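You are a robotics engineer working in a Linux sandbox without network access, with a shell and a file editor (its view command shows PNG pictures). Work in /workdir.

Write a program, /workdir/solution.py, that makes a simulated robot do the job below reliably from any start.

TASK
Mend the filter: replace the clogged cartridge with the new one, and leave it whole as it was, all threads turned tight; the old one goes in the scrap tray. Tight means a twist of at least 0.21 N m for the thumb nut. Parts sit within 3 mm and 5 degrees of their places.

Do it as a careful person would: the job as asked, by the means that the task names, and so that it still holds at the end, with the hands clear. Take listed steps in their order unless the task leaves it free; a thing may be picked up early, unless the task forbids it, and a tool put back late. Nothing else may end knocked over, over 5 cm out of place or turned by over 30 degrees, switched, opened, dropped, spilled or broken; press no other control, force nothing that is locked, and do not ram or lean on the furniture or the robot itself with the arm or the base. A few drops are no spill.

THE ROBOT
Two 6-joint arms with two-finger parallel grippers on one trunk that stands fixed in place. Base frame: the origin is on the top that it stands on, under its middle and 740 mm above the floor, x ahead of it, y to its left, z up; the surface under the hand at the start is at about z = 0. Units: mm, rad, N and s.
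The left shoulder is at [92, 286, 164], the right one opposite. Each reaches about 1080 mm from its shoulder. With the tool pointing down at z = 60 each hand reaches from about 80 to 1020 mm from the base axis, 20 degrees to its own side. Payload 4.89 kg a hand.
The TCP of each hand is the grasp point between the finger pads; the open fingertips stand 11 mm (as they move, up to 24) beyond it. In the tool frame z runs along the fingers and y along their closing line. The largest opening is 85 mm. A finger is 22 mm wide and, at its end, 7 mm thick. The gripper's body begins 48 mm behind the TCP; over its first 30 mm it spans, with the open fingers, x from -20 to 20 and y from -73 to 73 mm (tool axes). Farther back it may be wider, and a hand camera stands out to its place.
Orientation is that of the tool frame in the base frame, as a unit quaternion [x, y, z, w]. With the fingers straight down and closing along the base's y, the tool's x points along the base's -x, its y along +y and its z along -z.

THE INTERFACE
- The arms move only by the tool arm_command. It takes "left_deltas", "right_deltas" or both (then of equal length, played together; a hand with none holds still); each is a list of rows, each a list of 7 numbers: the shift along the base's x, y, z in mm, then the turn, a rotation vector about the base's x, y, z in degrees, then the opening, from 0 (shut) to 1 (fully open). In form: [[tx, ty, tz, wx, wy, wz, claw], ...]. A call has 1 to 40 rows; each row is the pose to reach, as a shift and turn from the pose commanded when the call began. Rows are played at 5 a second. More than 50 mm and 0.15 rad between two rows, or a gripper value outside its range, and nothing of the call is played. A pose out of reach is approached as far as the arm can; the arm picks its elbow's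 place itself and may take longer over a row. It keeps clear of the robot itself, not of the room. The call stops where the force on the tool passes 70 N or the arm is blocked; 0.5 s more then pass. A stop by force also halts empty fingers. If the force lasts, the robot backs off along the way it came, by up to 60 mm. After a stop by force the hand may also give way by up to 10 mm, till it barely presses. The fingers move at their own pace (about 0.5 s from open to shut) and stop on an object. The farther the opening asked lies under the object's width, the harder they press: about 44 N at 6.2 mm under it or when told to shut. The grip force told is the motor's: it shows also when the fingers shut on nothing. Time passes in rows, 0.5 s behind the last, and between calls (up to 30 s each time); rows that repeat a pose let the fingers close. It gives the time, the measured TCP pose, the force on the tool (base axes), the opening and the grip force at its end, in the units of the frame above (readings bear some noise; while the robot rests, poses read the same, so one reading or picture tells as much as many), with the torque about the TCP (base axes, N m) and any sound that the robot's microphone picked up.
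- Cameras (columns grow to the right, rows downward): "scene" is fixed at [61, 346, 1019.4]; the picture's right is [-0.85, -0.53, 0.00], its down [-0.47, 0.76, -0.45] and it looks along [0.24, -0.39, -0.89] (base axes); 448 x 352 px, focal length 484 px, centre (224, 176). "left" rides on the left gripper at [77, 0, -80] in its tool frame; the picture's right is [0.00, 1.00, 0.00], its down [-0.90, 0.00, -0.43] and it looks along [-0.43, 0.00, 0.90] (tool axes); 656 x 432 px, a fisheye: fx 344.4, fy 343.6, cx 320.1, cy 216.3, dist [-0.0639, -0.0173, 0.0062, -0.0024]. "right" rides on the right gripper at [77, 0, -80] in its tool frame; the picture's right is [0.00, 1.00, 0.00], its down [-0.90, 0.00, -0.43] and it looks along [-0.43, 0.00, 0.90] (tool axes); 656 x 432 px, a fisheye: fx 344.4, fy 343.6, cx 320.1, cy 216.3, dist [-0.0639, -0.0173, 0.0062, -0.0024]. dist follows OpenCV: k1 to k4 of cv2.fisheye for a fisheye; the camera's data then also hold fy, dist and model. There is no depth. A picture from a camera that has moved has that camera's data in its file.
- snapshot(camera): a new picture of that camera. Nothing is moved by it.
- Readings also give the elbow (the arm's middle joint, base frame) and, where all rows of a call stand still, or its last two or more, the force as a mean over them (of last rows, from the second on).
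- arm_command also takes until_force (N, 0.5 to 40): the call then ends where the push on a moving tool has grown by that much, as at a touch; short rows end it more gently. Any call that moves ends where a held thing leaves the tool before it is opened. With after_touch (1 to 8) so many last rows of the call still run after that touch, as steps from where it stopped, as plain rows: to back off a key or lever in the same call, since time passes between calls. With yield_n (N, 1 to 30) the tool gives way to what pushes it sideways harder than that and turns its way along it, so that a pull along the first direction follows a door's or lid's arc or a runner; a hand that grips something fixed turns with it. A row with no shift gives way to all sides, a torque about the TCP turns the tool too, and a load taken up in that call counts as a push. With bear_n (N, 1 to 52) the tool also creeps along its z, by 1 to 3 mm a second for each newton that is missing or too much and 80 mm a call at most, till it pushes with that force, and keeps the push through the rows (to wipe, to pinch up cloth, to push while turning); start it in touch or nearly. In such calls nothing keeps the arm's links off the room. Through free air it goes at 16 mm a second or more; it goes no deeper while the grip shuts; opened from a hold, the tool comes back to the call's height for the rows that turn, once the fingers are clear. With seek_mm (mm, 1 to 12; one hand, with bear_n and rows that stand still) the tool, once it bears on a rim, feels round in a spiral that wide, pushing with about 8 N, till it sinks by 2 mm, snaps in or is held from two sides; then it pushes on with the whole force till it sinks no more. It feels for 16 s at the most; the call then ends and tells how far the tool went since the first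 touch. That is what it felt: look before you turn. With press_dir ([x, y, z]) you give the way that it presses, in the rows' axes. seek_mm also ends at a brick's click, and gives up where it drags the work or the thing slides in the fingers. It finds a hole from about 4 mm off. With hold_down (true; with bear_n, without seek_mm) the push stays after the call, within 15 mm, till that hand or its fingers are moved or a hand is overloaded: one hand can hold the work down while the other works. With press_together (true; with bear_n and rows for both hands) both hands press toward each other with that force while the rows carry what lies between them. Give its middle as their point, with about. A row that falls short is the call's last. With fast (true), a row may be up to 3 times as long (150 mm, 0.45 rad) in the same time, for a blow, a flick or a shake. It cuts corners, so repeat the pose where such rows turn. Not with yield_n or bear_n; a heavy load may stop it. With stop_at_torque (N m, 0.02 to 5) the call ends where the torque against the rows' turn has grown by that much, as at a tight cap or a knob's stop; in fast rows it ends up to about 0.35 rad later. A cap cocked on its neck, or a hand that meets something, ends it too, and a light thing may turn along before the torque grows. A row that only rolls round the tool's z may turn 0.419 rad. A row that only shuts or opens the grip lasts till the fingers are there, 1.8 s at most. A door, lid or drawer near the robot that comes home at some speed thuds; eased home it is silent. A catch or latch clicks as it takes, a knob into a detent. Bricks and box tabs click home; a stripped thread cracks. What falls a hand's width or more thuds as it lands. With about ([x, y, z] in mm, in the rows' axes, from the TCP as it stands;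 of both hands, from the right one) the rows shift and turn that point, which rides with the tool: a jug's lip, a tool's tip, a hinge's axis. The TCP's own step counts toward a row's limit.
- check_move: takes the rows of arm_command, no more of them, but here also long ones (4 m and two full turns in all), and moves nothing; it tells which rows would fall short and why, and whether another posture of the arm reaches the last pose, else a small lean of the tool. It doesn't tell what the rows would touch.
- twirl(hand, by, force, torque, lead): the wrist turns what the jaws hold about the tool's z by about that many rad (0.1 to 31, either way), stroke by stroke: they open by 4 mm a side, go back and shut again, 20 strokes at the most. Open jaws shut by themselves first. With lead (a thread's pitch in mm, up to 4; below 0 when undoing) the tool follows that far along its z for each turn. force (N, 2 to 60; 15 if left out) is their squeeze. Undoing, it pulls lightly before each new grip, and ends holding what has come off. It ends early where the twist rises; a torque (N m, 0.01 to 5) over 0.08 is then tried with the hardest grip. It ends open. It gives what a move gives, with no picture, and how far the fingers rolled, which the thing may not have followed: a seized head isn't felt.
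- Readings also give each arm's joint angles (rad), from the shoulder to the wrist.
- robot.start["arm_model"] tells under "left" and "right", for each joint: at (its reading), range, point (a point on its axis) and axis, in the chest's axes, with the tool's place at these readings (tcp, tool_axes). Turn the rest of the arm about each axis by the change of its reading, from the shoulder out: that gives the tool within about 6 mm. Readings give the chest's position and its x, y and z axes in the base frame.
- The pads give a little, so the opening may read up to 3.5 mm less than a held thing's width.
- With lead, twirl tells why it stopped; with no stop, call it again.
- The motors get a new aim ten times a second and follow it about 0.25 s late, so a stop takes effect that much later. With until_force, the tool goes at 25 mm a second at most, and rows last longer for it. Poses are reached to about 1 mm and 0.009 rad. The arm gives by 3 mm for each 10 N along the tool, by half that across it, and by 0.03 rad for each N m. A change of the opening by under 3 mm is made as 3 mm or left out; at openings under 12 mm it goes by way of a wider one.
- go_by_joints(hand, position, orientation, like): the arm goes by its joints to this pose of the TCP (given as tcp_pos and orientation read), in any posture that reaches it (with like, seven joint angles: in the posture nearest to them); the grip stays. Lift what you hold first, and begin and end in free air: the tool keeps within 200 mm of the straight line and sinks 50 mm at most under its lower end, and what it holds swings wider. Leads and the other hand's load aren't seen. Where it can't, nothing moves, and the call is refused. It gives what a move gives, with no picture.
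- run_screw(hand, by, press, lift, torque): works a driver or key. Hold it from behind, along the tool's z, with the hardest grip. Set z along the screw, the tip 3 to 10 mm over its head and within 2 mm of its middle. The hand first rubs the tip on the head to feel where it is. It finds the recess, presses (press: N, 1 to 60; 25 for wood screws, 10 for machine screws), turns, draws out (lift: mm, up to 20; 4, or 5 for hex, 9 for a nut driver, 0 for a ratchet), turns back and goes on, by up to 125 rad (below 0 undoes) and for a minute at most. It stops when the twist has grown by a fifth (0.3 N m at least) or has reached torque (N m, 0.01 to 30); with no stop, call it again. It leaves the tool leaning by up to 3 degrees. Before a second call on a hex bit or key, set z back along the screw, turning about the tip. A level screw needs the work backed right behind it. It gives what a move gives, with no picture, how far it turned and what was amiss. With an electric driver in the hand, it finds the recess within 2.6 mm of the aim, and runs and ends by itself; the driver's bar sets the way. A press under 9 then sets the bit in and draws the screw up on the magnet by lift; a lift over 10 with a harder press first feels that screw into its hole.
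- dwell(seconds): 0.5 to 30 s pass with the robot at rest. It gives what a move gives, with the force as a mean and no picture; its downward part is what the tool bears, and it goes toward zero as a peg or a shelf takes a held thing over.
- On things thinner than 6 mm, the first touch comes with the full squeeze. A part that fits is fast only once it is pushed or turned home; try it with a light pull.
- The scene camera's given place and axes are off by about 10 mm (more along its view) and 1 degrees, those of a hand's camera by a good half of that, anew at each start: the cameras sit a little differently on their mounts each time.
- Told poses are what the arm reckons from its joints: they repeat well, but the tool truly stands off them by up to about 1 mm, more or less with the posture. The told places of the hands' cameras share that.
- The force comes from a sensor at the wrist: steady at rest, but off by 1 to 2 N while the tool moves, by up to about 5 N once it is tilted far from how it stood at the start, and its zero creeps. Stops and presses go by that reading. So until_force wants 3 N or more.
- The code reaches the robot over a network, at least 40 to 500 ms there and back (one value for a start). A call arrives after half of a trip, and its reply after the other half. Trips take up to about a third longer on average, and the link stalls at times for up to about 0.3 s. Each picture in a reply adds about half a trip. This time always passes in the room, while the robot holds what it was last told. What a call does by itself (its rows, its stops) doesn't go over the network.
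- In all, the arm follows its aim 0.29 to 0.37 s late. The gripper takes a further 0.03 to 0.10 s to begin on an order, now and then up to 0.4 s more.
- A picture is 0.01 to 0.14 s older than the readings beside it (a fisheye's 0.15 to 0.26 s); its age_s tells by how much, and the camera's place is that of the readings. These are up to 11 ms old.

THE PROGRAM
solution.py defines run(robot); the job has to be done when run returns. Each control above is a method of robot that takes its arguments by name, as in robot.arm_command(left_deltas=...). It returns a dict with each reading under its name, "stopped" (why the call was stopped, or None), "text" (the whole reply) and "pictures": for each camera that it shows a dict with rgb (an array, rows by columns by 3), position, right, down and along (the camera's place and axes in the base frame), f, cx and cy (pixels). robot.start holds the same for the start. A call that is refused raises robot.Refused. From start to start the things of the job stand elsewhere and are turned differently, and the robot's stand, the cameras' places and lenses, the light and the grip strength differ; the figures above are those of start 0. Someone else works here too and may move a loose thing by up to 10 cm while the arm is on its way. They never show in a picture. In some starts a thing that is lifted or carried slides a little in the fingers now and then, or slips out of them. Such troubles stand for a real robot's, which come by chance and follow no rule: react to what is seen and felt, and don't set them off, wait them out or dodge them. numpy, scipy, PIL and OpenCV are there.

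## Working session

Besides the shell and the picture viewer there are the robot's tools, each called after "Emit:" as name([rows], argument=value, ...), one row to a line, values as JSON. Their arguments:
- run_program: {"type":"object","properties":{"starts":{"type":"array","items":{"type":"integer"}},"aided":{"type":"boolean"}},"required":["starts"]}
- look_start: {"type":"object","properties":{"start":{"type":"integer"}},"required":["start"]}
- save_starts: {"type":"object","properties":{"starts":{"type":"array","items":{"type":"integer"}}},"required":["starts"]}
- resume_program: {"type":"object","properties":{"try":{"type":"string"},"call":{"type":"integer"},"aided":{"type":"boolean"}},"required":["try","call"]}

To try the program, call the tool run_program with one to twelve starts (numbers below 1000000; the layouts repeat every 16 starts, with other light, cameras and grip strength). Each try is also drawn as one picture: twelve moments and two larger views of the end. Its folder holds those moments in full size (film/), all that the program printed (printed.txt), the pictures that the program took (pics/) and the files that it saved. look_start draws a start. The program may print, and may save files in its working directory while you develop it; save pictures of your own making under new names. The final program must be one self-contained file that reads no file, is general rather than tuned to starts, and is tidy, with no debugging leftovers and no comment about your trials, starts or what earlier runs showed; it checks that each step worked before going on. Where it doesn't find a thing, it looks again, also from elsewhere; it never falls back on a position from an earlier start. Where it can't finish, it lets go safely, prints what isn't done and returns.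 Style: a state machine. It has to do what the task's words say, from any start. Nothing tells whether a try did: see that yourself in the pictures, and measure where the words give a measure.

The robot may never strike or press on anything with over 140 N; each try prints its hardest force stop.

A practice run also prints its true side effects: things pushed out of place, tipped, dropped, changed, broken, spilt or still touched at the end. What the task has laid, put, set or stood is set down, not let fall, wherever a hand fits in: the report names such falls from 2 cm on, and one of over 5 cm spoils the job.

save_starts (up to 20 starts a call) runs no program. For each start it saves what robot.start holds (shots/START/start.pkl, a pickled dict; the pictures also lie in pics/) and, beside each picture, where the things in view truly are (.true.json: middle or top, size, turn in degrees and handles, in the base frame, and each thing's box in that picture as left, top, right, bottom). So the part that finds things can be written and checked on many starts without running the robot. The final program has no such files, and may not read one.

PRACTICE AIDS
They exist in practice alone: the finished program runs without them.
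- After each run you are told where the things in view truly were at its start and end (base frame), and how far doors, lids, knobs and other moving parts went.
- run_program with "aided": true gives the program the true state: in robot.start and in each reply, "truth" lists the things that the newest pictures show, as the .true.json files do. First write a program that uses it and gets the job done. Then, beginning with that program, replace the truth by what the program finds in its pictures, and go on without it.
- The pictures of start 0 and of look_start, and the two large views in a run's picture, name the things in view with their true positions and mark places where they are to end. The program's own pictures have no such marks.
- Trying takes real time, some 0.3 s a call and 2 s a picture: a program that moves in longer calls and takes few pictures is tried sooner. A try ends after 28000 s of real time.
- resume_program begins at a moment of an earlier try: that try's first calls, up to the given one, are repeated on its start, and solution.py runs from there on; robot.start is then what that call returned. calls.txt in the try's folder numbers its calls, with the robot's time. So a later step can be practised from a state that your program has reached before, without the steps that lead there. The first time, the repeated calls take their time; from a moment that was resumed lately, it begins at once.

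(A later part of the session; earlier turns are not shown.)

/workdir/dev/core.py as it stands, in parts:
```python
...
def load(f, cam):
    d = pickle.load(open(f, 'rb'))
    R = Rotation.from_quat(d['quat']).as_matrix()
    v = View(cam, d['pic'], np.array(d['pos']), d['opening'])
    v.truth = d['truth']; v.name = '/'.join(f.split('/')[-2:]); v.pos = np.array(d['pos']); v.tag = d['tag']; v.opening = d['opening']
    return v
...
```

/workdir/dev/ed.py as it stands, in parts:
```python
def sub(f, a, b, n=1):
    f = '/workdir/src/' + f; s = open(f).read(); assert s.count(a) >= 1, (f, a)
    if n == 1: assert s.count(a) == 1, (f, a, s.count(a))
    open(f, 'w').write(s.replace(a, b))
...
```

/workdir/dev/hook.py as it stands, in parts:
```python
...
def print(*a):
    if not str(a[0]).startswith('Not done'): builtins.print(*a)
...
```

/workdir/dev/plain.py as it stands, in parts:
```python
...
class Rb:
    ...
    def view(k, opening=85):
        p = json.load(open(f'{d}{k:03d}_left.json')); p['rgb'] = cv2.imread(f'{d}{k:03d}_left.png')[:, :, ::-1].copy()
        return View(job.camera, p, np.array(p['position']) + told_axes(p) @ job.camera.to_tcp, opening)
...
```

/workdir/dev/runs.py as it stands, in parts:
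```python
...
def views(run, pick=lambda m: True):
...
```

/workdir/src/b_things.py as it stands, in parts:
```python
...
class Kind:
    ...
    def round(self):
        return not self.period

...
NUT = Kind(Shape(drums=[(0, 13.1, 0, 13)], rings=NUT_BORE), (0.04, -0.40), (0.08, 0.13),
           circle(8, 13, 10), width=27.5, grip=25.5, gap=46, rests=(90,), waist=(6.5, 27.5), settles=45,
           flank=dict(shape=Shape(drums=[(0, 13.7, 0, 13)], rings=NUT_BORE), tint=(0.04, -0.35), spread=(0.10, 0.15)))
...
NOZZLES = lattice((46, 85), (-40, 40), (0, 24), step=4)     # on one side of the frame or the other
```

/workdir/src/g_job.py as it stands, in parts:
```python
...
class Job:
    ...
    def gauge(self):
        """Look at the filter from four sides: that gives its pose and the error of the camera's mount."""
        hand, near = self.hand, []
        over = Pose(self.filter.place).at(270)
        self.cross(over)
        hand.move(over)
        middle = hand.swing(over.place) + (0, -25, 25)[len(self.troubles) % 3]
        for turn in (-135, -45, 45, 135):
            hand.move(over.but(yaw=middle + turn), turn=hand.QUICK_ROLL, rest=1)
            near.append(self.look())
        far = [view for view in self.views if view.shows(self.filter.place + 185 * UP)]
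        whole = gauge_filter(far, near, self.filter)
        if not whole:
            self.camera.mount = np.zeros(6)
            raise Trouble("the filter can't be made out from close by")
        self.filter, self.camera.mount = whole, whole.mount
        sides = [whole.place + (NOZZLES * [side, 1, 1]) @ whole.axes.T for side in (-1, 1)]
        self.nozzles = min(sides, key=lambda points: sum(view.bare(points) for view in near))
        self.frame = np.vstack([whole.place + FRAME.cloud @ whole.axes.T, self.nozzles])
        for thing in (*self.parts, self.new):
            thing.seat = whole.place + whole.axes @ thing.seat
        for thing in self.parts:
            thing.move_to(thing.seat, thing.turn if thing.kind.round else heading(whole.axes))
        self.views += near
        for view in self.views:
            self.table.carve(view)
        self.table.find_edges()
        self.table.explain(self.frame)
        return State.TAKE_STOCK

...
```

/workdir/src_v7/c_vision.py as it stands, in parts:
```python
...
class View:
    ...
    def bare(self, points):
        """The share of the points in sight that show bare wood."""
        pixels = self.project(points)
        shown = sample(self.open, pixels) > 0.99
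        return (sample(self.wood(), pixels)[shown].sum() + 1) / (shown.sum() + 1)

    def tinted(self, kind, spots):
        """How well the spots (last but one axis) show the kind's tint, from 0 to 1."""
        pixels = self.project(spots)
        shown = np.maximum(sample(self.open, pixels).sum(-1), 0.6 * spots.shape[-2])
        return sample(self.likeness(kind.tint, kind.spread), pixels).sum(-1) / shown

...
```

```bash
cd /workdir; cat src/d_table.py src/e_hand.py src/f_plan.py
```

```text
# ---------------------------------------------------------------------------- room on the table

class Table:
    """A map of how high things stand. What hasn't been seen to be empty counts as tall."""
    CELL = 4.0
    TALL = 270.0
    X, Y = np.arange(-40, 760, CELL), np.arange(-480, 640, CELL)

    def __init__(self):
        self.cells = np.stack(np.meshgrid(self.X, self.Y, [0.0], indexing="ij"), -1)[:, :, 0]
        self.ground = np.full(self.cells.shape[:2], self.TALL, np.float32)
        self.beyond, self.wall = np.zeros(self.ground.shape, bool), self.X[-1]

    def index(self, points):
        i = np.round((points[..., :2] - self.cells[0, 0, :2]) / self.CELL).astype(int)
        return tuple(np.moveaxis(np.clip(i, 0, np.subtract(self.ground.shape, 1)), -1, 0))

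    def carve(self, view):
        """The space in front of bare wood is empty."""
        wood = cv2.erode(view.wood(), np.ones((3, 3), np.uint8)).astype(np.float32)
        for z in np.arange(0, self.TALL, 15):
            high = self.ground > z
            empty = sample(wood, view.project(self.cells[high] + z * UP)) > 0.99
            self.ground[high] = np.where(empty, z, self.ground[high])

    def find_edges(self):
        """Ahead the table ends at a wall. Past its left edge nothing stands, and nothing can be put."""
        bare = self.cells * (self.ground == 0)[..., None]
        self.wall, edge = (np.percentile(bare[..., axis].max(axis), 70) for axis in (0, 1))
        self.beyond = (self.cells[..., :2] > (self.wall - 16, edge - 16)).any(-1)
        self.ground[self.beyond] = 1

    def grown(self, heights, margin):
        size = 2 * int(round(margin / self.CELL)) + 1
        return cv2.dilate(heights, cv2.getStructuringElement(cv2.MORPH_ELLIPSE, (size, size)))

    def distance_to(self, cells):
        return self.CELL * cv2.distanceTransform((~cells).astype(np.uint8), cv2.DIST_L2, 5)

    def stamp(self, points):
        heights = np.zeros_like(self.ground)
        np.maximum.at(heights, self.index(points), points[:, 2])
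        return cv2.morphologyEx(heights, cv2.MORPH_CLOSE, np.ones((3, 3), np.uint8))

    def explain(self, points):
        """Take a known thing and its blind spots out of the ground map."""
        self.ground[self.grown(self.stamp(points), 20) > 0] = 0

    def block(self, points):
        """Keep off a spot where something unknown may stand."""
        self.ground = np.maximum(self.ground, self.stamp(points + 30 * UP))

    def fence(self, centre, radius):
        self.ground[apart(self.cells, centre) < radius] = self.TALL

    def heights(self, points):
        return np.maximum(self.ground, self.stamp(points))


# ---------------------------------------------------------------------------- moving

class Trouble(Exception):
    """Something didn't go as it should."""


@dataclass(frozen=True)
class Pose:
    """The TCP's place, the hand's turn about the vertical and about its closing line, and its opening."""
    place: np.ndarray
    yaw: float = 0.0
    pitch: float = 0.0
    gap: float = 85.0

    @property
    def axes(self):
        return spin(z=self.yaw) @ spin(y=-self.pitch) @ np.diag([-1.0, 1.0, -1.0])

    @property
    def wrist(self):
        return self.place - 242 * self.axes[:, 2]

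    def but(self, **changes):
        return replace(self, **changes)

    def raised(self, by):
        return self.but(place=self.place + by * UP)

    def at(self, z):
        return self.raised(z - self.place[2])

    def way_to(self, end, step, turn):
        shift, yaw, pitch = end.place - self.place, end.yaw - self.yaw, end.pitch - self.pitch
        count = int(np.ceil(max(1, np.linalg.norm(shift) / step, np.hypot(yaw, pitch) / turn)))
        return [Pose(self.place + s * shift, self.yaw + s * yaw, self.pitch + s * pitch, end.gap)
                for s in np.arange(1, count + 1) / count]


class Hand:
    """One arm, moved by absolute poses."""
    ROLL = 165.0            # how far the wrist may roll each way
    QUICK_ROLL = 22.0       # a row that only rolls
    NEAREST = 220.0         # how near the wrist may come to the arm's base

    def __init__(self, robot, side):
        self.robot, self.side, self.reply = robot, side, robot.start
        model = robot.start["arm_model"][side]
        self.base = np.add(robot.start["chest position"], model["point"][0])
        self.aside = np.subtract(model["tcp"], model["point"][0]) @ model["axis"][1]
        self.aim = Pose(self.tcp)
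        self.adrift = np.zeros(3, bool)
        self.adopt()

    def read(self, name):
        return np.array(self.reply[f"{self.side}_{name}"], float)

    @property
    def tcp(self):
        return self.read("tcp_pos")

    @property
    def axes(self):
        return Rotation.from_quat(self.read("orientation")).as_matrix()

    def swing(self, place):
        """The arm's heading with the hand at a place: there the wrist is in the middle of its roll."""
        x, y, _ = place - self.base
        return np.degrees(np.arctan2(y, x) - np.arcsin(np.clip(self.aside / np.hypot(x, y), -1, 1)))

    def unwound(self, pose):
        middle = self.swing(pose.place)
        return pose.but(yaw=middle + wrap(pose.yaw - middle))

    def at_ease(self, pose):
        """Whether the wrist is clear of the arm's base and of the ends of its roll."""
        return apart(pose.wrist, self.base) > self.NEAREST and abs(pose.yaw - self.swing(pose.place)) < 150

    def adopt(self):
        """Take the measured pose for the commanded one, as the robot does after a stop."""
        self.aim_axes = self.axes
        yaw = heading(self.axes)
        ahead, _, up = spin(z=-yaw) @ self.axes[:, 2]
        self.aim = self.unwound(Pose(self.tcp, yaw, np.degrees(np.arctan2(ahead, -up)), self.aim.gap))

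    def way(self, poses, step, turn):
        return [pose for a, b in zip([self.aim, *poses], poses) for pose in a.way_to(b, step, turn)]

    def rows(self, way):
        turns = Rotation.from_matrix([pose.axes @ self.aim_axes.T for pose in way]).as_rotvec(degrees=True)
        for before, turn in zip(turns, turns[1:]):      # go on past half a turn, not back
            if np.linalg.norm(turn - before) > 180:
                turn -= 360 * unit(turn)
        rows = [[*(pose.place - self.aim.place), *turn, pose.gap / 85] for pose, turn in zip(way, turns)]
        return {f"{self.side}_deltas": np.array(rows).tolist()}

    def reaches(self, *poses):
        return "fall short" not in self.robot.check_move(**self.rows(self.way(poses, 100, 30)))["text"]

    def move(self, *poses, step=40.0, turn=7.5, rest=0, **guard):
        """Pass through the poses; true if the guard (a force or a torque) ended the move."""
        way = self.way(poses, step, turn) + [poses[-1]] * rest
        for first in range(0, len(way), 40):
            part = way[first:first + 40]
            self.reply = self.robot.arm_command(**self.rows(part), **guard)
            self.aim, self.aim_axes = part[-1], part[-1].axes
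            stop = self.reply["stopped"] or ("out of reach" if "out of reach" in self.reply["text"] else "")
            if "until_force" in guard and "asked" in stop:
                self.aim, self.adrift[2] = self.aim.at(self.tcp[2]), True
                return True
            if stop:
                self.adopt()
                if "asked" in stop:
                    return True
                self.adrift[:] = True
                raise Trouble(stop)
        return False

    def feel_down(self, z):
        """Come straight down, slowly; true at a touch."""
        return self.move(self.aim.at(z), step=8, rest=1, until_force=7)

    def rise(self, z):
        """Go straight up, gently at first, and make good in free air what a stop has left unknown."""
        gentle = self.aim.way_to(self.aim.at(min(z, self.aim.place[2] + 30)), 10, 1)
        self.move(*gentle, self.aim.at(z), step=25, rest=1)
        self.aim = self.aim.but(place=np.where(self.adrift, self.tcp, self.aim.place))
        self.adrift[:] = False

    def set_gap(self, gap):
        self.move(self.aim.but(gap=gap), rest=2)

    def bear(self, way, **push):
        """Keep up a push along the way; the robot chooses where exactly the hand ends."""
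        self.reply = self.robot.arm_command(**self.rows(way), **push)
        self.adopt()
        self.adrift[:] = True

    def grips(self, hold):
        return self.aim.gap == 0 and abs(self.read("opening") - hold.width) < 4

    def twists(self, poses):
        """The torque about the vertical, read as each of the poses is reached."""
        for pose in poses:
            self.move(pose)
            yield self.read("moment")[2]


# ---------------------------------------------------------------------------- planning

@dataclass(frozen=True)
class Hold:
    """How a thing sits in the fingers."""
    angle: float            # the hand's yaw less the thing's turn
    pitch: float            # the hand's pitch when the thing rests
    offset: np.ndarray      # the thing's foot in the tool's frame
    width: float
    gap: float

    @classmethod
    def plain(cls, kind, angle, lean=0.0, along=0.0):
        """The usual hold, or one that leans from it or lies farther along a fallen thing.

        A fallen thing is taken so that a quarter turn of the hand can right it.
        """
        pitch = lean + (0 if not kind.tip else 30 if angle else -60)
        pads = np.array([along, 0, kind.grip - kind.pads])
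        if kind.tip:        # the fingers' corners have to clear the table before and after that turn
            pads = np.maximum(pads, [16 + kind.shape.cloud[:, 0].min(), 0, 18])
        else:
            pads[2] += np.abs(spin(y=pitch)[2]) @ [11, 0, 12] - 12
        return cls(angle, pitch, kind.pads * UP - pads @ Pose(UP, angle, pitch).axes, kind.width, kind.gap)

    @property
    def axes(self):
        """The tool's axes in the thing's frame."""
        return Pose(UP, self.angle, self.pitch).axes

    def pose(self, place, turn):
        pose = Pose(place, turn + self.angle, self.pitch, self.gap)
        return pose.but(place=place - pose.axes @ self.offset)


@dataclass(eq=False)
class Thing:
    name: str
    upright: Kind
    seat: np.ndarray = None         # its place in the filter
    place: np.ndarray = None        # where it was last seen or put
    turn: float = 45.0
    tip: float = 0.0
    hold: Hold = None
    barred: tuple = ()              # the hand's poses that have failed where it is now
    in_the_way: bool = False
    fell: bool = False              # it has dropped, and not been set down since

    @property
    def kind(self):
        return tipped(self.upright, self.tip)

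    def cloud(self):
        return self.place + self.kind.shape.cloud @ spin(z=self.turn).T

    def footprint(self, place, turn):
        return place + (self.kind.shape.cloud * [1, 1, 0]) @ spin(z=turn).T

    def cloud_in_hand(self):
        return self.hold.offset + self.kind.shape.cloud @ self.hold.axes

    def grasp_pose(self):
        return self.hold.pose(self.place, self.turn)

    def allows(self, pose):
        return all(abs(wrap(pose.yaw - bad.yaw)) + 3 * abs(pose.pitch - bad.pitch) > 50 for bad in self.barred)

    def move_to(self, place, turn):
        if self.place is not None and np.linalg.norm(place - self.place) > 10:
            self.barred, self.in_the_way = (), False
        self.place, self.turn = place, turn

    def note(self, seen):
        self.tip, period = seen.kind.tip, seen.kind.period
        self.move_to(seen.place, self.turn + (period and wrap(heading(seen.axes) - self.turn, period)))

    def rightings(self):
        """The held thing as the hand may turn it up: to its next rest, or far enough to settle on its foot."""
        rest, hold = max(tip for tip in (0, *self.upright.rests) if tip < self.tip), self.hold
        for tip in np.arange(rest, max(rest, self.upright.settles) + 1, 15):
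            after = replace(self, tip=tip)
            turned = replace(hold, pitch=hold.pitch + (self.tip - tip) * (-1 if hold.angle else 1))
            shift = self.kind.shape.origin @ hold.axes - after.kind.shape.origin @ turned.axes
            yield replace(after, hold=replace(turned, offset=hold.offset + shift))

    @property
    def settled_tip(self):
        return self.tip if self.tip > self.upright.settles else 0.0


WRIST, FOREARM = disc(50, -54), disc(60, -66)       # the undersides of their housings


@cache
def underside(gap):
    """The fingers, their knuckles, the gripper's body and its camera, seen from below in the tool's frame."""
    half, tip = gap / 2, fingertip(gap)
    plates = [((-11, 11), (half, half + 12), tip), ((-18, 18), (half, half + 28), tip - 36),
              ((-20, 20), (0, 73), -48), ((40, 105), (0, 28), -65)]
    side = np.vstack([lattice(x, y, (z, z), step=6) for x, y, z in plates])
    return np.vstack([side, side * [1, -1, 1], disc(43, -78), *(circle(43, z, 40) for z in range(-98, -200, -20))])


class Planner:
    """Chooses poses that keep the hand and its load clear of the given obstacles and of all else on the table."""

    def __init__(self, hand, table, obstacles, load):
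        self.hand, self.table, self.load = hand, table, load
        self.heights = table.heights(obstacles)
        last_resort = np.minimum(self.heights, STUD_TOP + 6) * (self.heights > 34)     # low things can be felt for
        self.layers = [table.grown(last_resort, 4), *(table.grown(self.heights, margin) for margin in (4, 8, 16))]

    def body(self, pose):
        """The underside of the hand, of the wrist's three housings and of the forearm's end."""
        ahead, side, _ = spin(z=self.hand.swing(pose.wrist)).T
        middle = pose.wrist + 100 * unit(np.cross(side, pose.axes[:, 2]))
        forearm = [middle + 127 * side + along * (UP - ahead) for along in (0, 50, 100, 150)]
        wrist = pose.wrist, middle, middle + 64 * side
        arm = np.vstack([at + WRIST for at in wrist] + [at + FOREARM for at in forearm])
        arm = arm[(arm[:, 0] > 170) | (arm[:, 2] < STUD_TOP)]       # the robot keeps clear of itself
        return np.vstack([pose.place + underside(pose.gap) @ pose.axes.T, arm])

    def room(self, pose):
        """How many of the margins the pose keeps."""
        points = self.body(pose)
        index = self.table.index(points)
        if points[:, 0].max() > self.table.wall - 10:
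            return 0
        return sum((layer[index] < points[:, 2]).all() for layer in self.layers)

    def upright(self, pose):
        """The pose without its lean. Close to the arm's base the tool has to swing out under the wrist."""
        cramped = apart(pose.place, self.hand.base) < Hand.NEAREST
        return pose.but(pitch=0, place=pose.wrist if cramped else pose.place)

    def route(self, end):
        """The way over everything to above a pose: straight up, across with the hand upright, and into its lean."""
        start = self.hand.aim
        route = [start, self.upright(start), self.upright(end), end]
        height = 0.0
        for pose in (p.at(0) for a, b in zip(route, route[1:]) for p in (a, *a.way_to(b, 16, 10))):
            load = pose.place + self.load @ pose.axes.T
            points = np.vstack([load, *(self.body(pose.but(gap=gap)) for gap in (0, 85))])
            under = np.maximum(self.layers[-1][self.table.index(points)], STUD_TOP)
            height = max(height, (under + 15 - points[:, 2]).max())
        start_height, end_height = (max(height, pose.place[2]) for pose in (start, end))
        return [pose.at(z) for pose, z in zip(route, (start_height, start_height, end_height, end_height))]

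    def in_reach(self, pose, leeway=0.0):
        """Whether the hand can get to the pose, with so much to spare towards the other arm."""
        if not self.room(pose):
            return False
        way = [*self.route(pose), pose]
        return self.hand.reaches(*way, *(p.but(place=p.place - [0, leeway, 0]) for p in (pose, way[-2])))

    def best(self, place, options):
        """Of (drawback, hold, turn) options at a place, the hold and turn that serve best and are in reach."""
        rated = []
        for drawback, hold, turn in options:
            pose = self.hand.unwound(hold.pose(place, turn))
            room = self.hand.at_ease(pose) and self.room(pose)
            if room:
                rated.append(((room == 1, drawback, -room), pose, hold, turn))
        rated.sort(key=lambda entry: entry[0])
        return next(((hold, turn) for _, pose, hold, turn in rated[:30] if self.in_reach(pose)), None)

    @staticmethod
    def turns(kind, turn):
        """The turns that are as good as the given one, the nearest first."""
        step = 15 if kind.round else 360 if kind.tip else kind.period
        return [turn + wrap(more) for more in sorted(range(0, 360, step), key=lambda more: abs(wrap(more)))]

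    def grasp(self, thing):
        """A hold for the thing where it rests, and the thing's turn to go with it."""
        kind = thing.kind
        angles, leans, shifts = (0,) if kind.round else (-90,), (0, -10, 10, -20, 20, -35, 35), (0,)
        if kind.tip:
            angles, leans = (180, 0), (*leans, -50, 60)
            shifts = np.arange(0, min(kind.shape.cloud[:, 0].min() + 16, -1), -22)
        holds = [(abs(lean) - shift / 3, Hold.plain(kind, angle, lean, shift))
                 for angle in angles for lean in leans for shift in shifts]
        return self.best(thing.place, [
            (drawback, hold, turn) for turn in self.turns(kind, thing.turn) for drawback, hold in holds
            if -72 < hold.pitch < 45 and thing.allows(hold.pose(thing.place, turn))])

    def clearances(self):
        """Maps of the distance to the nearest thing, and to the nearest tall one or the end of the easy reach."""
        free, open_air = (self.table.distance_to(self.table.beyond | (self.heights > z)) for z in (0, 60))
        return free, np.minimum(open_air, 330 - abs(apart(self.table.cells, self.hand.base) - 510))

    def drag(self, thing):
        """Where shut fingers can press on a fallen thing, and where they then go to pull and roll it into the open."""
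        cloud, axes = thing.kind.shape.cloud, spin(z=thing.turn)
        top = thing.place + axes @ [cloud[:, 0].mean(), 0, cloud[:, 2].max()]
        spine = top + np.outer(np.linspace(-0.35, 0.35, 8) * np.ptp(cloud[:, 0]), axes[:, 0])
        shifts = lattice((-300, 300), (-16, 16), (0, 0), step=16)
        lanes = spine + (shifts @ axes.T)[:, None, None] * np.linspace(0, 1, 30)[:, None, None]
        free, open_air = (distance[self.table.index(lanes)].min(-1) for distance in self.clearances())
        gain = np.minimum(open_air[:, -1], 110) - open_air[:, 0] - 0.1 * abs(shifts[:, 0])
        gain[free.min(1) < np.minimum(free[:, 0], 14)] = 0
        presses = [Pose(top, thing.turn + side, pitch, 0) for pitch in (0, -15, 15, -30, 30) for side in (-90, 90)]
        presses = [self.hand.unwound(pose.but(place=top - fingertip(0) * pose.axes[:, 2])) for pose in presses]
        for k, press in product(np.argsort(-gain)[:(gain > 4).sum()], filter(self.in_reach, presses)):
            # across its axis it rolls, so there the fingers have to go twice as far
            start, end = (press.but(place=press.place + axes @ (shifts[k] * s)) for s in ([0, -0.5, 0], [1, 1.5, 0]))
            clear = all(self.hand.at_ease(pose) and self.room(pose) for pose in start.way_to(end, 10, 1))
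            if clear and self.in_reach(end):
                return start, end
        return None

    def landing(self, thing, place, turn):
        """The place and turn at which the held thing can be put down there."""
        option = self.best(place, [(0, thing.hold, turn) for turn in self.turns(thing.kind, turn)])
        return option and (place, option[1])

    def parking(self, thing, spare):
        """A roomy place and turn on the table, well within reach, with little to fall on along the way there.

        The screen falls over most easily and needs the most room; with spare, the roomiest spot is left for it.
        """
        table, kind, near = self.table, thing.kind, thing.seat
        if not -72 < thing.hold.pitch < 45:
            return None
        holds = thing.hold, Hold.plain(tipped(thing.upright, thing.settled_tip), thing.hold.angle)
        free, open_air = self.clearances()
        spots = table.cells[free > 30][::5]
        spots = spots[abs(apart(spots, self.hand.base) - 530) < 200]
        if thing.in_the_way:
            spots = spots[apart(spots, thing.place) > 120]
        air = np.minimum(open_air, free + 70)[table.index(spots)]
        way = near + (spots - near)[:, None] * np.linspace(0, 1, 40)[:, None]
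        cost = apart(spots, near) * (0.08 + 0.2 * (free[table.index(way)] < 25).mean(1))
        cost -= air * (1.0 if kind is SCREEN else 0.3)
        if spare:
            cost += np.maximum(160 - apart(spots, spots[air.argmax()]), 0)
        foot = np.unique(np.round(kind.shape.cloud / 6) * [6, 6, 0], axis=0)
        turns = np.arange(-180, 180, 15.0)
        clear = np.array([free[table.index(spots[:, None] + foot @ spin(z=turn).T)].min(1) for turn in turns])
        roll = abs(wrap(turns + thing.hold.angle - self.hand.swing(near)))[:, None]
        merit = np.where(clear > 12, 1.5 * np.minimum(clear, 60) - cost - 0.02 * roll, -np.inf)
        order = list(zip(*np.unravel_index(np.argsort(-merit, axis=None)[:30000], merit.shape)))
        for margins, (t, k) in product((4, 2), order):
            if np.isinf(merit[t, k]):
                continue
            poses = [self.hand.unwound(hold.pose(spots[k], turns[t])) for hold in holds]
            if all(self.hand.at_ease(pose) and self.room(pose) >= margins for pose in poses):
                if all(self.in_reach(pose, leeway=20) for pose in poses[:2 if thing.settled_tip else 1]):
                    return spots[k], turns[t]
                merit[np.ix_(abs(wrap(turns - turns[t])) < 50, apart(spots, spots[k]) < 60)] = -np.inf
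        return None
```

```bash
cd /workdir; cat dev/hook.py dev/inject3.py dev/mkresume.py dev/runs.py dev/t29.py; ls runs | tail -20
```

```text
# ======================================================================== DEV HOOKS
import pickle, time as _time, builtins, traceback
np.set_printoptions(suppress=True, precision=1, linewidth=200)
_LOG = open('log.txt', 'w'); _META = []; _S = dict(calls=0, state='', job=None, truth=[])
def log(*a): builtins.print(*a, file=_LOG, flush=True)
_KEY = {NUT: 'nut', YOKE: 'yoke', BELL: 'bell', SCREEN: 'screen', CAP: 'cap', NEW: 'new cart', CLOGGED: 'clogged', TRAY: 'tray'}
def _true(kind, near):
    if kind.tip: kind = _S['job'].thing.upright
    t = [t for t in _S['truth'] if _KEY.get(kind, '?') in t['name'] and 'centre' in t]
    if not t: return ''
    t = min(t, key=lambda t: np.linalg.norm(np.array(t['centre']) - near))
    return f"TRUE {t['centre'][:2]} z{t['foot_top_z'][0]} tilt {t['tilt']} yaw {t['yaw']}"
class _Robot:
    def __init__(self, robot): self.r, self.start, self.Refused = robot, robot.start, robot.Refused
    def __getattr__(self, name):
        def call(**kw):
            _S['calls'] += 1
            try: r = getattr(self.r, name)(**kw)
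            except self.Refused as e: log('   REFUSED', name, e); raise
            if r.get('truth'): _S['truth'] = r['truth']
            if name == 'check_move':
                if 'every row' not in r['text']: log('   check:', r['text'][:160].replace('\n', ' | '))
            elif name != 'snapshot':
                t = ' | '.join(l for l in r['text'].split('\n') if not l.startswith(('left_', 'right_', 'chest', 't:', 'left joints', 'right joints')))
                if r['stopped'] or 'reach' in t or 'heard' in t or 'sound' in t or 'seek_mm' in kw or _S['state'] in ('unscrew', 'tighten', 'screw'):
                    log('   call', _S['calls'], 't', r['t'], 'tcp', r['left_tcp_pos'], 'open', r['left_opening'], 'F', r['left_contact_force'], 'Mz', r['left_moment'][2], t[:200], _true(_S['job'].thing.upright, np.array(r['left_tcp_pos'])))
            return r
        return call
def _wrap_state(name):
    f = getattr(Job, name)
    def g(self):
        _S['state'] = name; t0 = _time.process_time()
        log(f"{name.upper()} {self.thing.name}/{self.goal.name} t={self.hand.reply['t']} call={_S['calls']} aim={self.hand.aim.place} yaw={self.hand.aim.yaw:.0f} pitch={self.hand.aim.pitch:.0f} place={self.thing.place} tip={self.thing.tip} turn={self.thing.turn:.0f}")
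        try: r = f(self)
        except Trouble as e: log('   TROUBLE', e); builtins.print('T', self.thing.name, self.goal.name, name, 'SLIP' if 'left the' in str(e) else str(e)[:50], self.hand.tcp.round()); raise
        if name == 'carry': log('   landing', self.landing, 'regrip', self.regrip, '->', r.name)
        if name == 'take_stock': log('   new', self.new.place, 'tray', self.tray.place, round(self.tray.turn))
        if name == 'gauge': log('   filter', self.filter.place, round(heading(self.filter.axes), 2), round(self.filter.quality, 2), self.camera.mount); pickle.dump((self.camera.mount, self.filter.place, self.filter.axes), open('gauge.pkl', 'wb'))
        if (name, r.name) in (('make_room', 'LOCATE'), ('drag', 'SEARCH')) or (name, r.name) in (('carry', 'CARRY'), ('put_down', 'CARRY'), ('grip', 'LOCATE'), ('screw', 'UNSCREW'), ('tighten', 'SCREW')): builtins.print('..', self.thing.name, name, '->', r.name)
        return r
    setattr(Job, name, g)
for _s in State:
    if _s is not State.DONE: _wrap_state(_s.name.lower())
_look = Job.look
def _look2(self):
    v = _look(self)
    _META.append(dict(call=_S['calls'], truth=_S['truth'], pos=self.hand.tcp, quat=self.hand.read('orientation'), opening=float(self.hand.read('opening')), state=_S['state'], thing=self.thing.name, goal=self.goal.name, place=self.thing.place, turn=self.thing.turn, aim=(self.hand.aim.yaw, self.hand.aim.pitch), tip=self.thing.tip, hold=self.thing.hold and (self.thing.hold.angle, self.thing.hold.pitch, self.thing.hold.offset), holding=self.holding, lens={k: v.picture[k] for k in v.picture if k != 'rgb'}))
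    pickle.dump(_META, open('meta.pkl', 'wb'))
    return v
Job.look = _look2
_fit = fit
def fit(views, kind, place, axes, slack, *a, **k):
    s = _fit(views, kind, place, axes, slack, *a, **k)
    if _S['state'] not in ('survey', 'gauge', 'take_stock') and k.get('reaches') != (5, 3, 2, 2):
        log(f"   fit#{_S['calls']} {_KEY.get(kind, kind.tip)} {s.place} h {heading(s.axes):.0f} d={s.place - place} lean {lean(s.axes):.1f} q {s.quality:.2f} tint {s.tinted:.2f}", _true(kind, s.place))
    return s
_bare = View.bare
def _bare2(self, p):
    b = _bare(self, p); log(f'   bare {b:.2f}'); return b
View.bare = _bare2
_spot = Job.spot
def _spot2(self, thing, views):
    r = _spot(self, thing, views); log(f"   spot#{_S['calls']}", thing.name, r, thing.place, 'tip', thing.tip, 'turn', round(thing.turn), _true(thing.kind, thing.place if thing.place is not None else np.zeros(3))); return r
Job.spot = _spot2
def print(*a):
    if not str(a[0]).startswith('Not done'): builtins.print(*a)
def run(robot):
    job = _S['job'] = Job(_Robot(robot))
    try: job.run()
    except Exception: log(traceback.format_exc()); raise
    log('END t', job.hand.reply['t'], 'calls', _S['calls'], 'cpu', round(_time.process_time()))

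# ======================================================================== DEV: drop the screen (and others) near where it was lifted
_rng = np.random.default_rng()
_INJ = {'screen': 2, 'end cap': 1, 'new cartridge': int(_rng.random() < .5), 'bell': int(_rng.random() < .5)}
_carry = Job.carry
def _carry2(self):
    t, hand = self.thing, self.hand
    if _INJ.get(t.name) and self.holding and not t.tip and self.goal is Goal.SEAT and not self.regrip:
        _INJ[t.name] -= 1
        self.lift_clear(); self.check_grip()
        s = _rng.choice([0, _rng.uniform(0.05, 0.35)]); P = self.planner()
        for _ in range(40):
            place = t.place + s * (t.seat - t.place)
            pose = hand.unwound(Pose(place, hand.aim.yaw + _rng.uniform(-60, 60), _rng.uniform(-18, 18))).at(hand.aim.place[2])
            if P.in_reach(pose):
                log('   INJECT', t.name, pose)
                self.cross(pose); hand.move(pose.but(gap=0), step=15, rest=2); hand.set_gap(85); hand.move(hand.aim, rest=3)
                builtins.print('INJECT', t.name, pose.place.round(), _true(t.upright, pose.place))
                self.states = 0; self.troubles.clear()
                raise Trouble('injected: left the fingers')
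        log('   INJECT failed')
    return _carry(self)
Job.carry = _carry2
# mkresume.py RUN CALL THING X Y TURN TIP : writes dev/blob.py, to go on from that call of that run
from rebuild import *
import sys, base64, zlib
run, call, name = sys.argv[1], int(sys.argv[2]), sys.argv[3]; x, y, turn, tip = map(float, sys.argv[4:8])
job, V = rebuild(run, call)
st = pickle.load(open(f'/workdir/shots/{int(run.split("start")[1])%16}/start.pkl', 'rb'))
st = {k: v for k, v in st.items() if k not in ('pictures', 'truth')}
t = [t for t in job.things if t.name == name][0]; t.place, t.turn, t.tip = np.array([x, y, 0]), turn, int(tip)
M = [m for m in pickle.load(open(f'/workdir/runs/{run}/meta.pkl', 'rb')) if m['call'] <= call]
i = job.steps.index((t, Goal[M[-1]['goal']]))
for u, g in job.steps[:i]:
    if g is Goal.SEAT: u.place, u.tip = u.seat, 0
D = dict(start=st, cam=job.camera.__dict__, table={k: v for k, v in job.table.__dict__.items() if k != 'cells'}, filter=(job.filter.place, job.filter.axes), step=i,
         things={u.name: (u.seat, u.place, u.turn, u.tip) for u in job.things})
open('blob.py', 'w').write('_BLOB = %r\n' % base64.b64encode(zlib.compress(pickle.dumps(D))) + '''
import base64, zlib
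_D = pickle.loads(zlib.decompress(base64.b64decode(_BLOB)))
def resumed(robot):
    R = _Robot(robot); pic = R.snapshot(camera='left'); r = R.dwell(seconds=0.5)
    R.start = {**_D['start'], **r, 'pictures': pic['pictures']}
    job = _S['job'] = Job(R); job.camera.__dict__.update(_D['cam']); job.table.__dict__.update(_D['table'])
    job.filter = Sighting(FILTER, *_D['filter'], 1, 1, 1, None); job.frame = job.filter.place + FRAME.cloud @ job.filter.axes.T
    for u in job.things: u.seat, u.place, u.turn, u.tip = _D['things'][u.name]
    job.steps = job.steps[_D['step']:]; job.started = True
    return job
def run(robot):
    job = resumed(robot); first = job.steps[0]; job.steps = [first, job.steps[-1]]
    _ns = Job.next_step
    Job.next_step = lambda self: (builtins.print('STEP DONE'), State.DONE)[1] if self.steps[0] == first else _ns(self)
    job.survey = job.locate
    job.run()
''')
from core import *
def views(run, pick=lambda m: True):
    d = f'/workdir/runs/{run}/'
    M = pickle.load(open(d + 'meta.pkl', 'rb')); files = sorted(glob.glob(d + 'pics/*_left.png'))[-len(M):]
    assert len(files) == len(M), (len(files), len(M))
    import json
    def pic(m, f): return dict(m['lens'], rgb=cv2.imread(f)[:, :, ::-1].copy())
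    cam = Camera(pic(M[0], files[0]), M[0]['pos'], Rotation.from_quat(M[0]['quat']).as_matrix())
    cam.mount = pickle.load(open(d + 'gauge.pkl', 'rb'))[0]
    for m, f in list(zip(M, files))[:4]: View(cam, pic(m, f), m['pos'], m['opening'])
    out = []
    for m, f in zip(M, files):
        if pick(m):
            v = View(cam, pic(m, f), m['pos'], m['opening']); v.m = m; v.truth = m['truth']; v.file = f; out.append(v)
    return out
def crop(v, p, half=40, scale=4):
    u = v.project(np.array(p, float)[None])[0]; im = cv2.getRectSubPix(np.ascontiguousarray(v.picture['rgb'][:, :, ::-1]), (2 * half, 2 * half), tuple(map(float, u)))
    return np.ascontiguousarray(cv2.resize(im, None, fx=scale, fy=scale, interpolation=cv2.INTER_CUBIC)[::-1, ::-1])
from plain import *
job, view = plain('036_start205', {'left thumb nut': (556, 344, 0), 'right thumb nut': (156, 15, 0), 'clogged cartridge': (373, -179, 0, 4)})
for r in (13.1,13.4,13.7,14):
    K = tipped(replace(NUT,shape=Shape(drums=[(0,r,0,13)],rings=NUT.shape.rings)), 90)
    print(r,[round(float(fit([view(k, 49.5 if k in (390, 423, 441) else 85)], K, np.array([241., 62, 0]), spin(z=10), (6, 6, 0, 0, 0, 3)).quality),2) for k in (390, 423, 441, 353, 366, 369, 419, 433, 471, 403)])
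035_start136
035_start137
035_start138
035_start139
035_start140
035_start141
035_start142
035_start143
036_start200
036_start201
036_start202
036_start203
036_start204
036_start205
036_start206
036_start207
036_start208
036_start209
036_start210
036_start211
```

```bash
cd /workdir/dev; cat core.py; cat > t28.py <<'E'
from runs import *
import os
done=set()
for d in sorted(glob.glob('/workdir/runs/0[1-3]*'), reverse=True):
    run=d.split('/')[-1]
    if run<'020' or run[4:] in done or not os.path.exists(d+'/gauge.pkl'): continue
    M=pickle.load(open(d+'/meta.pkl','rb'))
    if M[4]['state']!='gauge' or M[8]['state']=='survey': continue
    done.add(run[4:])
    mount,place,axes=pickle.load(open(d+'/gauge.pkl','rb'))
    near=views(run, lambda m: m['state']=='gauge')[:4]
    out=[]
    for P in (NOZZLES, NOZZLES[(NOZZLES[:,0]>58)&(NOZZLES[:,2]==16)]):
        pts=[place+(P*[s,1,1])@axes.T for s in (-1,1)]
        out.append([round(float(sum(v.tinted(NUT, p) for v in near)),2) for p in pts]+[round(float(sum(v.bare(p) for v in near)),2) for p in pts])
    print(run[9:],out,flush=True)
E
time python3 t28.py
```

```text
import glob, sys, pickle
_src = ''.join(open(f).read() for f in sorted(glob.glob('/workdir/src/[a-z]_*.py')))
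exec(compile(_src, 'core_src', 'exec'), globals())
import time
np.set_printoptions(suppress=True, linewidth=200)
STARTS = [f'012_start{s}' for s in range(1, 7)] + [f'013_start{s}' for s in range(6, 16)]
def ffiles(s, pat=''): return sorted(glob.glob(f'/workdir/runs/{s}/shot*{pat}*.pkl'))
def load(f, cam):
    d = pickle.load(open(f, 'rb'))
    R = Rotation.from_quat(d['quat']).as_matrix()
    v = View(cam, d['pic'], np.array(d['pos']), d['opening'])
    v.truth = d['truth']; v.name = '/'.join(f.split('/')[-2:]); v.pos = np.array(d['pos']); v.tag = d['tag']; v.opening = d['opening']
    return v
def tr(v, name, near=None):
    t = [t for t in v.truth if name in t['name'] and 'centre' in t]
    if near is not None: t.sort(key=lambda t: np.linalg.norm(np.array(t['centre']) - near))
    return t[0] if t else None
def draw(v, shape=None, p=None, R=None, scale=2, crop=True, mask=False, pad=15):
    im = np.ascontiguousarray(v.picture['rgb'][:, :, ::-1]).copy()
    if mask: im[v.open < .5] = im[v.open < .5] // 2 + np.array([0, 60, 0], np.uint8)
    im = cv2.resize(im, None, fx=scale, fy=scale, interpolation=cv2.INTER_CUBIC)
    if shape is not None:
        P, T = shape.edges((v.eye() - p) @ R)
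        uv = (v.project(p + P @ R.T) + .5) * scale - .5
        for u in uv: cv2.circle(im, (int(round(u[0])), int(round(u[1]))), 1 if scale > 2 else 0, (0, 255, 0), -1)
        if crop:
            lo = np.maximum(uv.min(0) - pad * scale, 0).astype(int); hi = (uv.max(0) + pad * scale).astype(int)
            if im[lo[1]:hi[1], lo[0]:hi[0]].size: im = im[lo[1]:hi[1], lo[0]:hi[0]]
    return np.ascontiguousarray(im[::-1, ::-1])
def sheet(out, ims, cols, size=None):
    if size: ims = [cv2.resize(i, None, fx=min(size[0] / i.shape[1], size[1] / i.shape[0]), fy=min(size[0] / i.shape[1], size[1] / i.shape[0]), interpolation=cv2.INTER_AREA) for i in ims]
    h = max(i.shape[0] for i in ims); w = max(i.shape[1] for i in ims)
    ims = [np.pad(i, ((0, h - i.shape[0]), (0, w - i.shape[1]), (0, 0))) for i in ims]
    while len(ims) % cols: ims.append(np.zeros_like(ims[0]))
    cv2.imwrite(out, np.vstack([np.hstack(ims[i:i + cols]) for i in range(0, len(ims), cols)]))
NAMES = {'nut': NUT, 'yoke': YOKE, 'bell': BELL, 'screen': SCREEN, 'cap': CAP, 'new cart': NEW, 'clogged': CLOGGED, 'tray': TRAY}

def camera(s):
    st = pickle.load(open(f'/workdir/shots/{int(s.split("start")[1])}/start.pkl', 'rb'))
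    return Camera(st['pictures']['left'], np.array(st['left_tcp_pos']), Rotation.from_quat(st['left_orientation']).as_matrix())
143 [[0.31, 0.62, 1.82, 1.48], [0.11, 0.4, 2.57, 2.14]]
142 [[0.57, 0.59, 1.76, 1.67], [0.48, 0.44, 2.51, 2.38]]
140 [[0.19, 0.55, 2.01, 1.72], [0.1, 0.44, 2.79, 2.42]]
139 [[0.18, 0.6, 2.08, 1.61], [0.22, 0.48, 2.9, 2.28]]
138 [[0.13, 0.6, 2.1, 1.66], [0.15, 0.51, 2.89, 2.36]]
137 [[0.15, 0.72, 2.08, 1.67], [0.18, 0.68, 2.85, 2.34]]
136 [[0.2, 0.6, 2.09, 1.67], [0.28, 0.45, 2.89, 2.36]]
135 [[0.19, 0.77, 2.12, 1.61], [0.21, 0.78, 2.93, 2.3]]
134 [[0.11, 0.56, 2.1, 1.65], [0.11, 0.4, 2.86, 2.33]]
133 [[0.2, 0.55, 2.01, 1.71], [0.12, 0.41, 2.76, 2.39]]
132 [[0.08, 0.61, 2.15, 1.59], [0.1, 0.6, 2.95, 2.25]]
8 [[0.11, 0.61, 2.09, 1.69], [0.12, 0.48, 2.89, 2.37]]
6 [[0.17, 0.56, 2.08, 1.72], [0.11, 0.43, 2.84, 2.41]]
2 [[0.22, 0.6, 2.06, 1.68], [0.29, 0.46, 2.84, 2.36]]
14 [[0.3, 0.65, 1.92, 1.49], [0.22, 0.41, 2.63, 2.14]]
12 [[0.2, 0.65, 2.06, 1.7], [0.25, 0.52, 2.84, 2.39]]
11 [[0.16, 0.52, 2.06, 1.69], [0.19, 0.39, 2.88, 2.38]]
9 [[0.35, 0.55, 2.04, 1.63], [0.44, 0.42, 2.82, 2.32]]
5 [[0.22, 0.5, 2.18, 1.48], [0.21, 0.36, 2.99, 2.14]]
15 [[0.34, 0.62, 1.91, 1.57], [0.25, 0.44, 2.67, 2.21]]
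10 [[0.4, 0.65, 1.94, 1.64], [0.33, 0.39, 2.66, 2.32]]
1 [[0.27, 0.6, 1.99, 1.62], [0.25, 0.44, 2.76, 2.29]]
7 [[0.12, 0.57, 2.05, 1.63], [0.14, 0.39, 2.82, 2.32]]
4 [[0.33, 0.65, 1.94, 1.61], [0.38, 0.52, 2.74, 2.27]]
3 [[0.29, 0.55, 2.1, 1.69], [0.39, 0.42, 2.91, 2.38]]
0 [[0.11, 0.51, 2.13, 1.65], [0.12, 0.4, 2.9, 2.36]]
131 [[0.21, 0.51, 2.11, 1.66], [0.25, 0.39, 2.91, 2.34]]
130 [[0.26, 0.57, 2.08, 1.73], [0.34, 0.44, 2.87, 2.39]]
129 [[0.42, 0.6, 1.99, 1.7], [0.43, 0.42, 2.77, 2.36]]
128 [[0.17, 0.55, 2.13, 1.64], [0.21, 0.46, 2.94, 2.32]]
127 [[0.08, 0.66, 1.99, 1.42], [0.16, 0.47, 2.76, 2.04]]
126 [[0.3, 0.7, 1.96, 1.63], [0.19, 0.59, 2.73, 2.31]]
125 [[0.24, 0.53, 2.1, 1.61], [0.3, 0.38, 2.87, 2.28]]
124 [[0.15, 0.59, 2.06, 1.62], [0.17, 0.39, 2.84, 2.26]]
123 [[0.33, 0.57, 1.85, 1.7], [0.16, 0.44, 2.61, 2.39]]
122 [[0.13, 0.58, 2.05, 1.63], [0.15, 0.38, 2.82, 2.3]]
118 [[0.13, 0.62, 2.07, 1.54], [0.2, 0.41, 2.85, 2.22]]
109 [[0.17, 0.52, 2.11, 1.63], [0.2, 0.42, 2.91, 2.3]]
real	0m10.912s
user	0m11.151s
sys	0m0.196s
```

```bash
cd /workdir/dev; cat > /tmp/e.py <<'E'
from ed import *
sub('g_job.py', """        self.nozzles = min(sides, key=lambda points: sum(view.bare(points) for view in near))
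""", """        self.nozzles = max(sides, key=lambda box: sum(view.tinted(NUT, box) - view.bare(box) for view in near))
""")
E
PYTHONPATH=. python3 /tmp/e.py; cat t17.py; (time python3 t17.py) 2>&1 | tail -12; cat t21.py | head -30; cat inject2.py
```

```text
from core import *
import os
M = pickle.load(open('mounts.pkl', 'rb')); ims = []; STAT = []
np.random.seed(1)
class Rb:
    Refused = KeyError
    def __init__(s, st): s.start = st
def setup(s):
    st = pickle.load(open(f'/workdir/shots/{int(s.split("start")[1])}/start.pkl', 'rb'))
    job = Job(Rb(st)); cam = job.camera; cam.mount = M[s][0][:6]
    job.hand.reaches = lambda *p: 222 < apart(p[-1].wrist, job.hand.base) < 800
    whole = job.filter = Sighting(FILTER, M[s][1], M[s][2], 1, 1, 1, None); job.frame = whole.place + FRAME.cloud @ whole.axes.T
    for t in (*job.parts, job.new): t.seat = whole.place + whole.axes @ t.seat
    for t in job.parts: t.move_to(t.seat, t.turn if t.kind.round else heading(whole.axes))
    f = f'/tmp/t17_{s}.pkl'
    if not os.path.exists(f):
        job.views = [load(f, cam) for f in ffiles(s, 'survey')] + [load(f, cam) for f in ffiles(s, 'calib')][-4:]
        for v in job.views: job.table.carve(v)
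        job.table.find_edges(); job.table.explain(job.frame); job.take_stock()
        pickle.dump((job.table.__dict__, job.new.place, job.tray.place, job.tray.turn), open(f, 'wb'))
    job.table.__dict__, job.new.place, job.tray.place, job.tray.turn = pickle.load(open(f, 'rb'))
    return job
for s in STARTS:
    job = setup(s); whole = job.filter; out = []; BAD = []; GOOD = []
    while job.steps[0][1] is not Goal.SEAT:
        t, g = job.steps[0]; P = job.planner(); h = P.grasp(t)
        t.hold, t.turn = h; h = t.hold
        L = (job.parking(t) if hasattr(job, 'parking') else P.parking(t, t.seat)) if g is Goal.TABLE else P.landing(t, job.tray.place + 4 * UP, t.turn)
        if not L: out.append('NOLAND ' + t.name); break
        t.place, t.turn = L
        job.steps.pop(0)
    H = job.table.heights(np.vstack([job.frame] + [x.cloud() for x in job.things]))
    u = [t for t in job.things if t.name == 'screen'][0]; job.steps = [(u, Goal.SEAT)]; job.new.place = job.new.seat
    PP = job.planner(); free = job.table.distance_to((PP.heights > 1)); keep = u.place; n = 0
    for a in np.arange(0, 360, 30) + np.random.uniform(0, 30):
        u.tip, u.turn = 90, a + np.random.uniform(-25, 25)
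        for r in np.arange(np.random.uniform(80, 140), 20, -8):
            u.place = keep + r * np.array([np.cos(np.radians(a)), np.sin(np.radians(a)), 0])
            if free[job.table.index(u.cloud())].min() > 2: break
        hh = PP.grasp(u)
        low = not hh and any(o.place[2] < 10 and o is not job.tray and apart(o.cloud(), u.place).min() < 80 for o in job.others(u))
        off = u.place[1] > job.table.Y[(~job.table.beyond).any(0)].max() + 16
        ok = bool(hh) and not off
        STAT.append('ok' if ok else 'off' if off else 'room' if low else 'bad'); (GOOD if ok else BAD).append(u.place); n += ok
    print(s[4:], n, keep[:2], *out, end='; ')
    im = cv2.applyColorMap((H / 270 * 255).astype(np.uint8), cv2.COLORMAP_JET); im[H == 0] = 255; im[job.table.beyond] = 160
    for B, c in ((BAD, (255, 0, 255)), (GOOD, (0, 160, 0))):
        for b in B: cv2.circle(im, tuple(int(i) for i in job.table.index(b)[::-1]), 2, c, -1)
    im = cv2.resize(im[::-1, ::-1], None, fx=1.3, fy=1.3, interpolation=cv2.INTER_NEAREST); cv2.putText(im, s, (3, 14), 0, .5, (255, 255, 255), 1); ims.append(im)
sheet('/workdir/pics/v.png', ims, 4, size=(364,262))
import collections; print(collections.Counter(STAT))
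start1 12 [384. 312.]; start2 12 [396. 344.]; start3 12 [396. 324.]; start4 12 [368. 296.]; start5 12 [ 392. -204.]; start6 12 [192. -64.]; start6 12 [192. -60.]; start7 12 [408. 320.]; start8 12 [364. 276.]; start9 11 [164. -72.]; start10 12 [392. 328.]; start11 12 [376. 320.]; start12 11 [364. 276.]; start13 12 [404. 332.]; start14 12 [232. -64.]; start15 10 [ 368. -172.]; Counter({'ok': 188, 'room': 2, 'bad': 2})

real	0m25.856s
user	0m24.994s
sys	0m0.712s
# Monte Carlo: the screen lies anywhere near its parking spot or the filter, mostly against something
from rebuild import *
import collections; np.random.seed(2); C=collections.Counter(); ims=[]
for run in ['024_start1','024_start5','024_start15','024_start10','024_start13','024_start9']:
    M=pickle.load(open(f'/workdir/runs/{run}/meta.pkl','rb')); upto=[m['call'] for m in M if m['thing']=='new cartridge'][0]
    job,V=rebuild(run,upto); t=[t for t in job.things if t.name=='screen'][0]; keep=t.place; job.new.place=job.new.seat; job.steps=[(t,Goal.SEAT)]
    P=job.planner(); free=job.table.distance_to(P.heights>1); marks=[]
    for k in range(40):
        a=np.random.uniform(0,360); t.tip,t.turn=90,np.random.uniform(0,360); src=keep+np.random.choice([0,0,.3,.5])*(t.seat-keep); ok=None
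        for r in np.arange(0,np.random.uniform(80,260),4):
            t.place=(src+r*spin(z=a)[:,0])*[1,1,0]
            if free[job.table.index(t.cloud())].min()>0: ok=t.place
            elif ok is not None: break
        if ok is None: continue
        t.place=ok; t0=time.time()
        res='off' if job.table.beyond[job.table.index(ok)] else 'grasp' if P.grasp(t) else 'bad'
        for n in range(5):
            d=res=='bad' and P.drag(t)
            if not d: break
            A=spin(z=t.turn); t.place=t.place+A@((d[1].place-d[0].place)@A*[1,.5,0])
            if P.grasp(t): res='drag'; C[n]+=1
        t.place=ok
        C[res]+=1; C['maxtime']=max(C['maxtime'],round(time.time()-t0))
        if res in('bad','drag'):
            c=t.kind.shape.cloud[:,0]; marks.append((t.place+np.outer(np.arange(c.min(),c.max(),2),spin(z=t.turn)[:,0]),(255,0,255) if res=='bad' else (0,160,0)))
    ims.append(heat(job,P.heights,marks,None,2)[:, 40:480])
print(C); sheet('/workdir/pics/v.png', ims, 3, size=(440,400))

# ======================================================================== DEV: drop things along their real ways
_rng = np.random.default_rng()
_P = {'screen': 1.0, 'bell': 0.35, 'end cap': 0.35, 'clogged cartridge': 0.4, 'new cartridge': 0.4, 'left thumb nut': 0.25, 'right thumb nut': 0.25, 'yoke': 0.2}
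_INJ = {n: _rng.choice([0, 1]) if 'cartridge' not in n else 0 for n, p in _P.items() if _rng.random() < p}
_carry = Job.carry
def _carry2(self):
    t, hand = self.thing, self.hand
    if t.name in _INJ and self.holding and not t.tip and ('cartridge' in t.name or _INJ[t.name] == (self.goal is Goal.SEAT)):
        _INJ.pop(t.name)
        self.lift_clear(); self.check_grip()
        end = t.seat if self.goal is Goal.SEAT else self.tray.place if self.goal is Goal.TRAY else self.parking(t)[0]
        s = _rng.choice([0, _rng.uniform(0.1, 0.7)]); s = s if self.goal is Goal.SEAT else 1 - s
        P = self.planner()
        for _ in range(40):
            place = t.place + s * (end - t.place)
            pose = hand.unwound(Pose(place, hand.swing(place) + _rng.uniform(-120, 120), _rng.uniform(-25, 25))).at(t.kind.grip + 120)
            if 0 < s < 1 or not P.room(pose): pose = pose.at(P.route(pose)[-1].place[2])
            if P.in_reach(pose):
                log('   INJECT', t.name, pose)
                self.cross(pose); hand.move(pose.but(gap=0), step=15, rest=2); hand.set_gap(85); hand.move(hand.aim, rest=3)
                builtins.print('INJECT', t.name, pose.place.round())
                raise Trouble('injected: left the fingers')
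        log('   INJECT failed')
    return _carry(self)
Job.carry = _carry2
```

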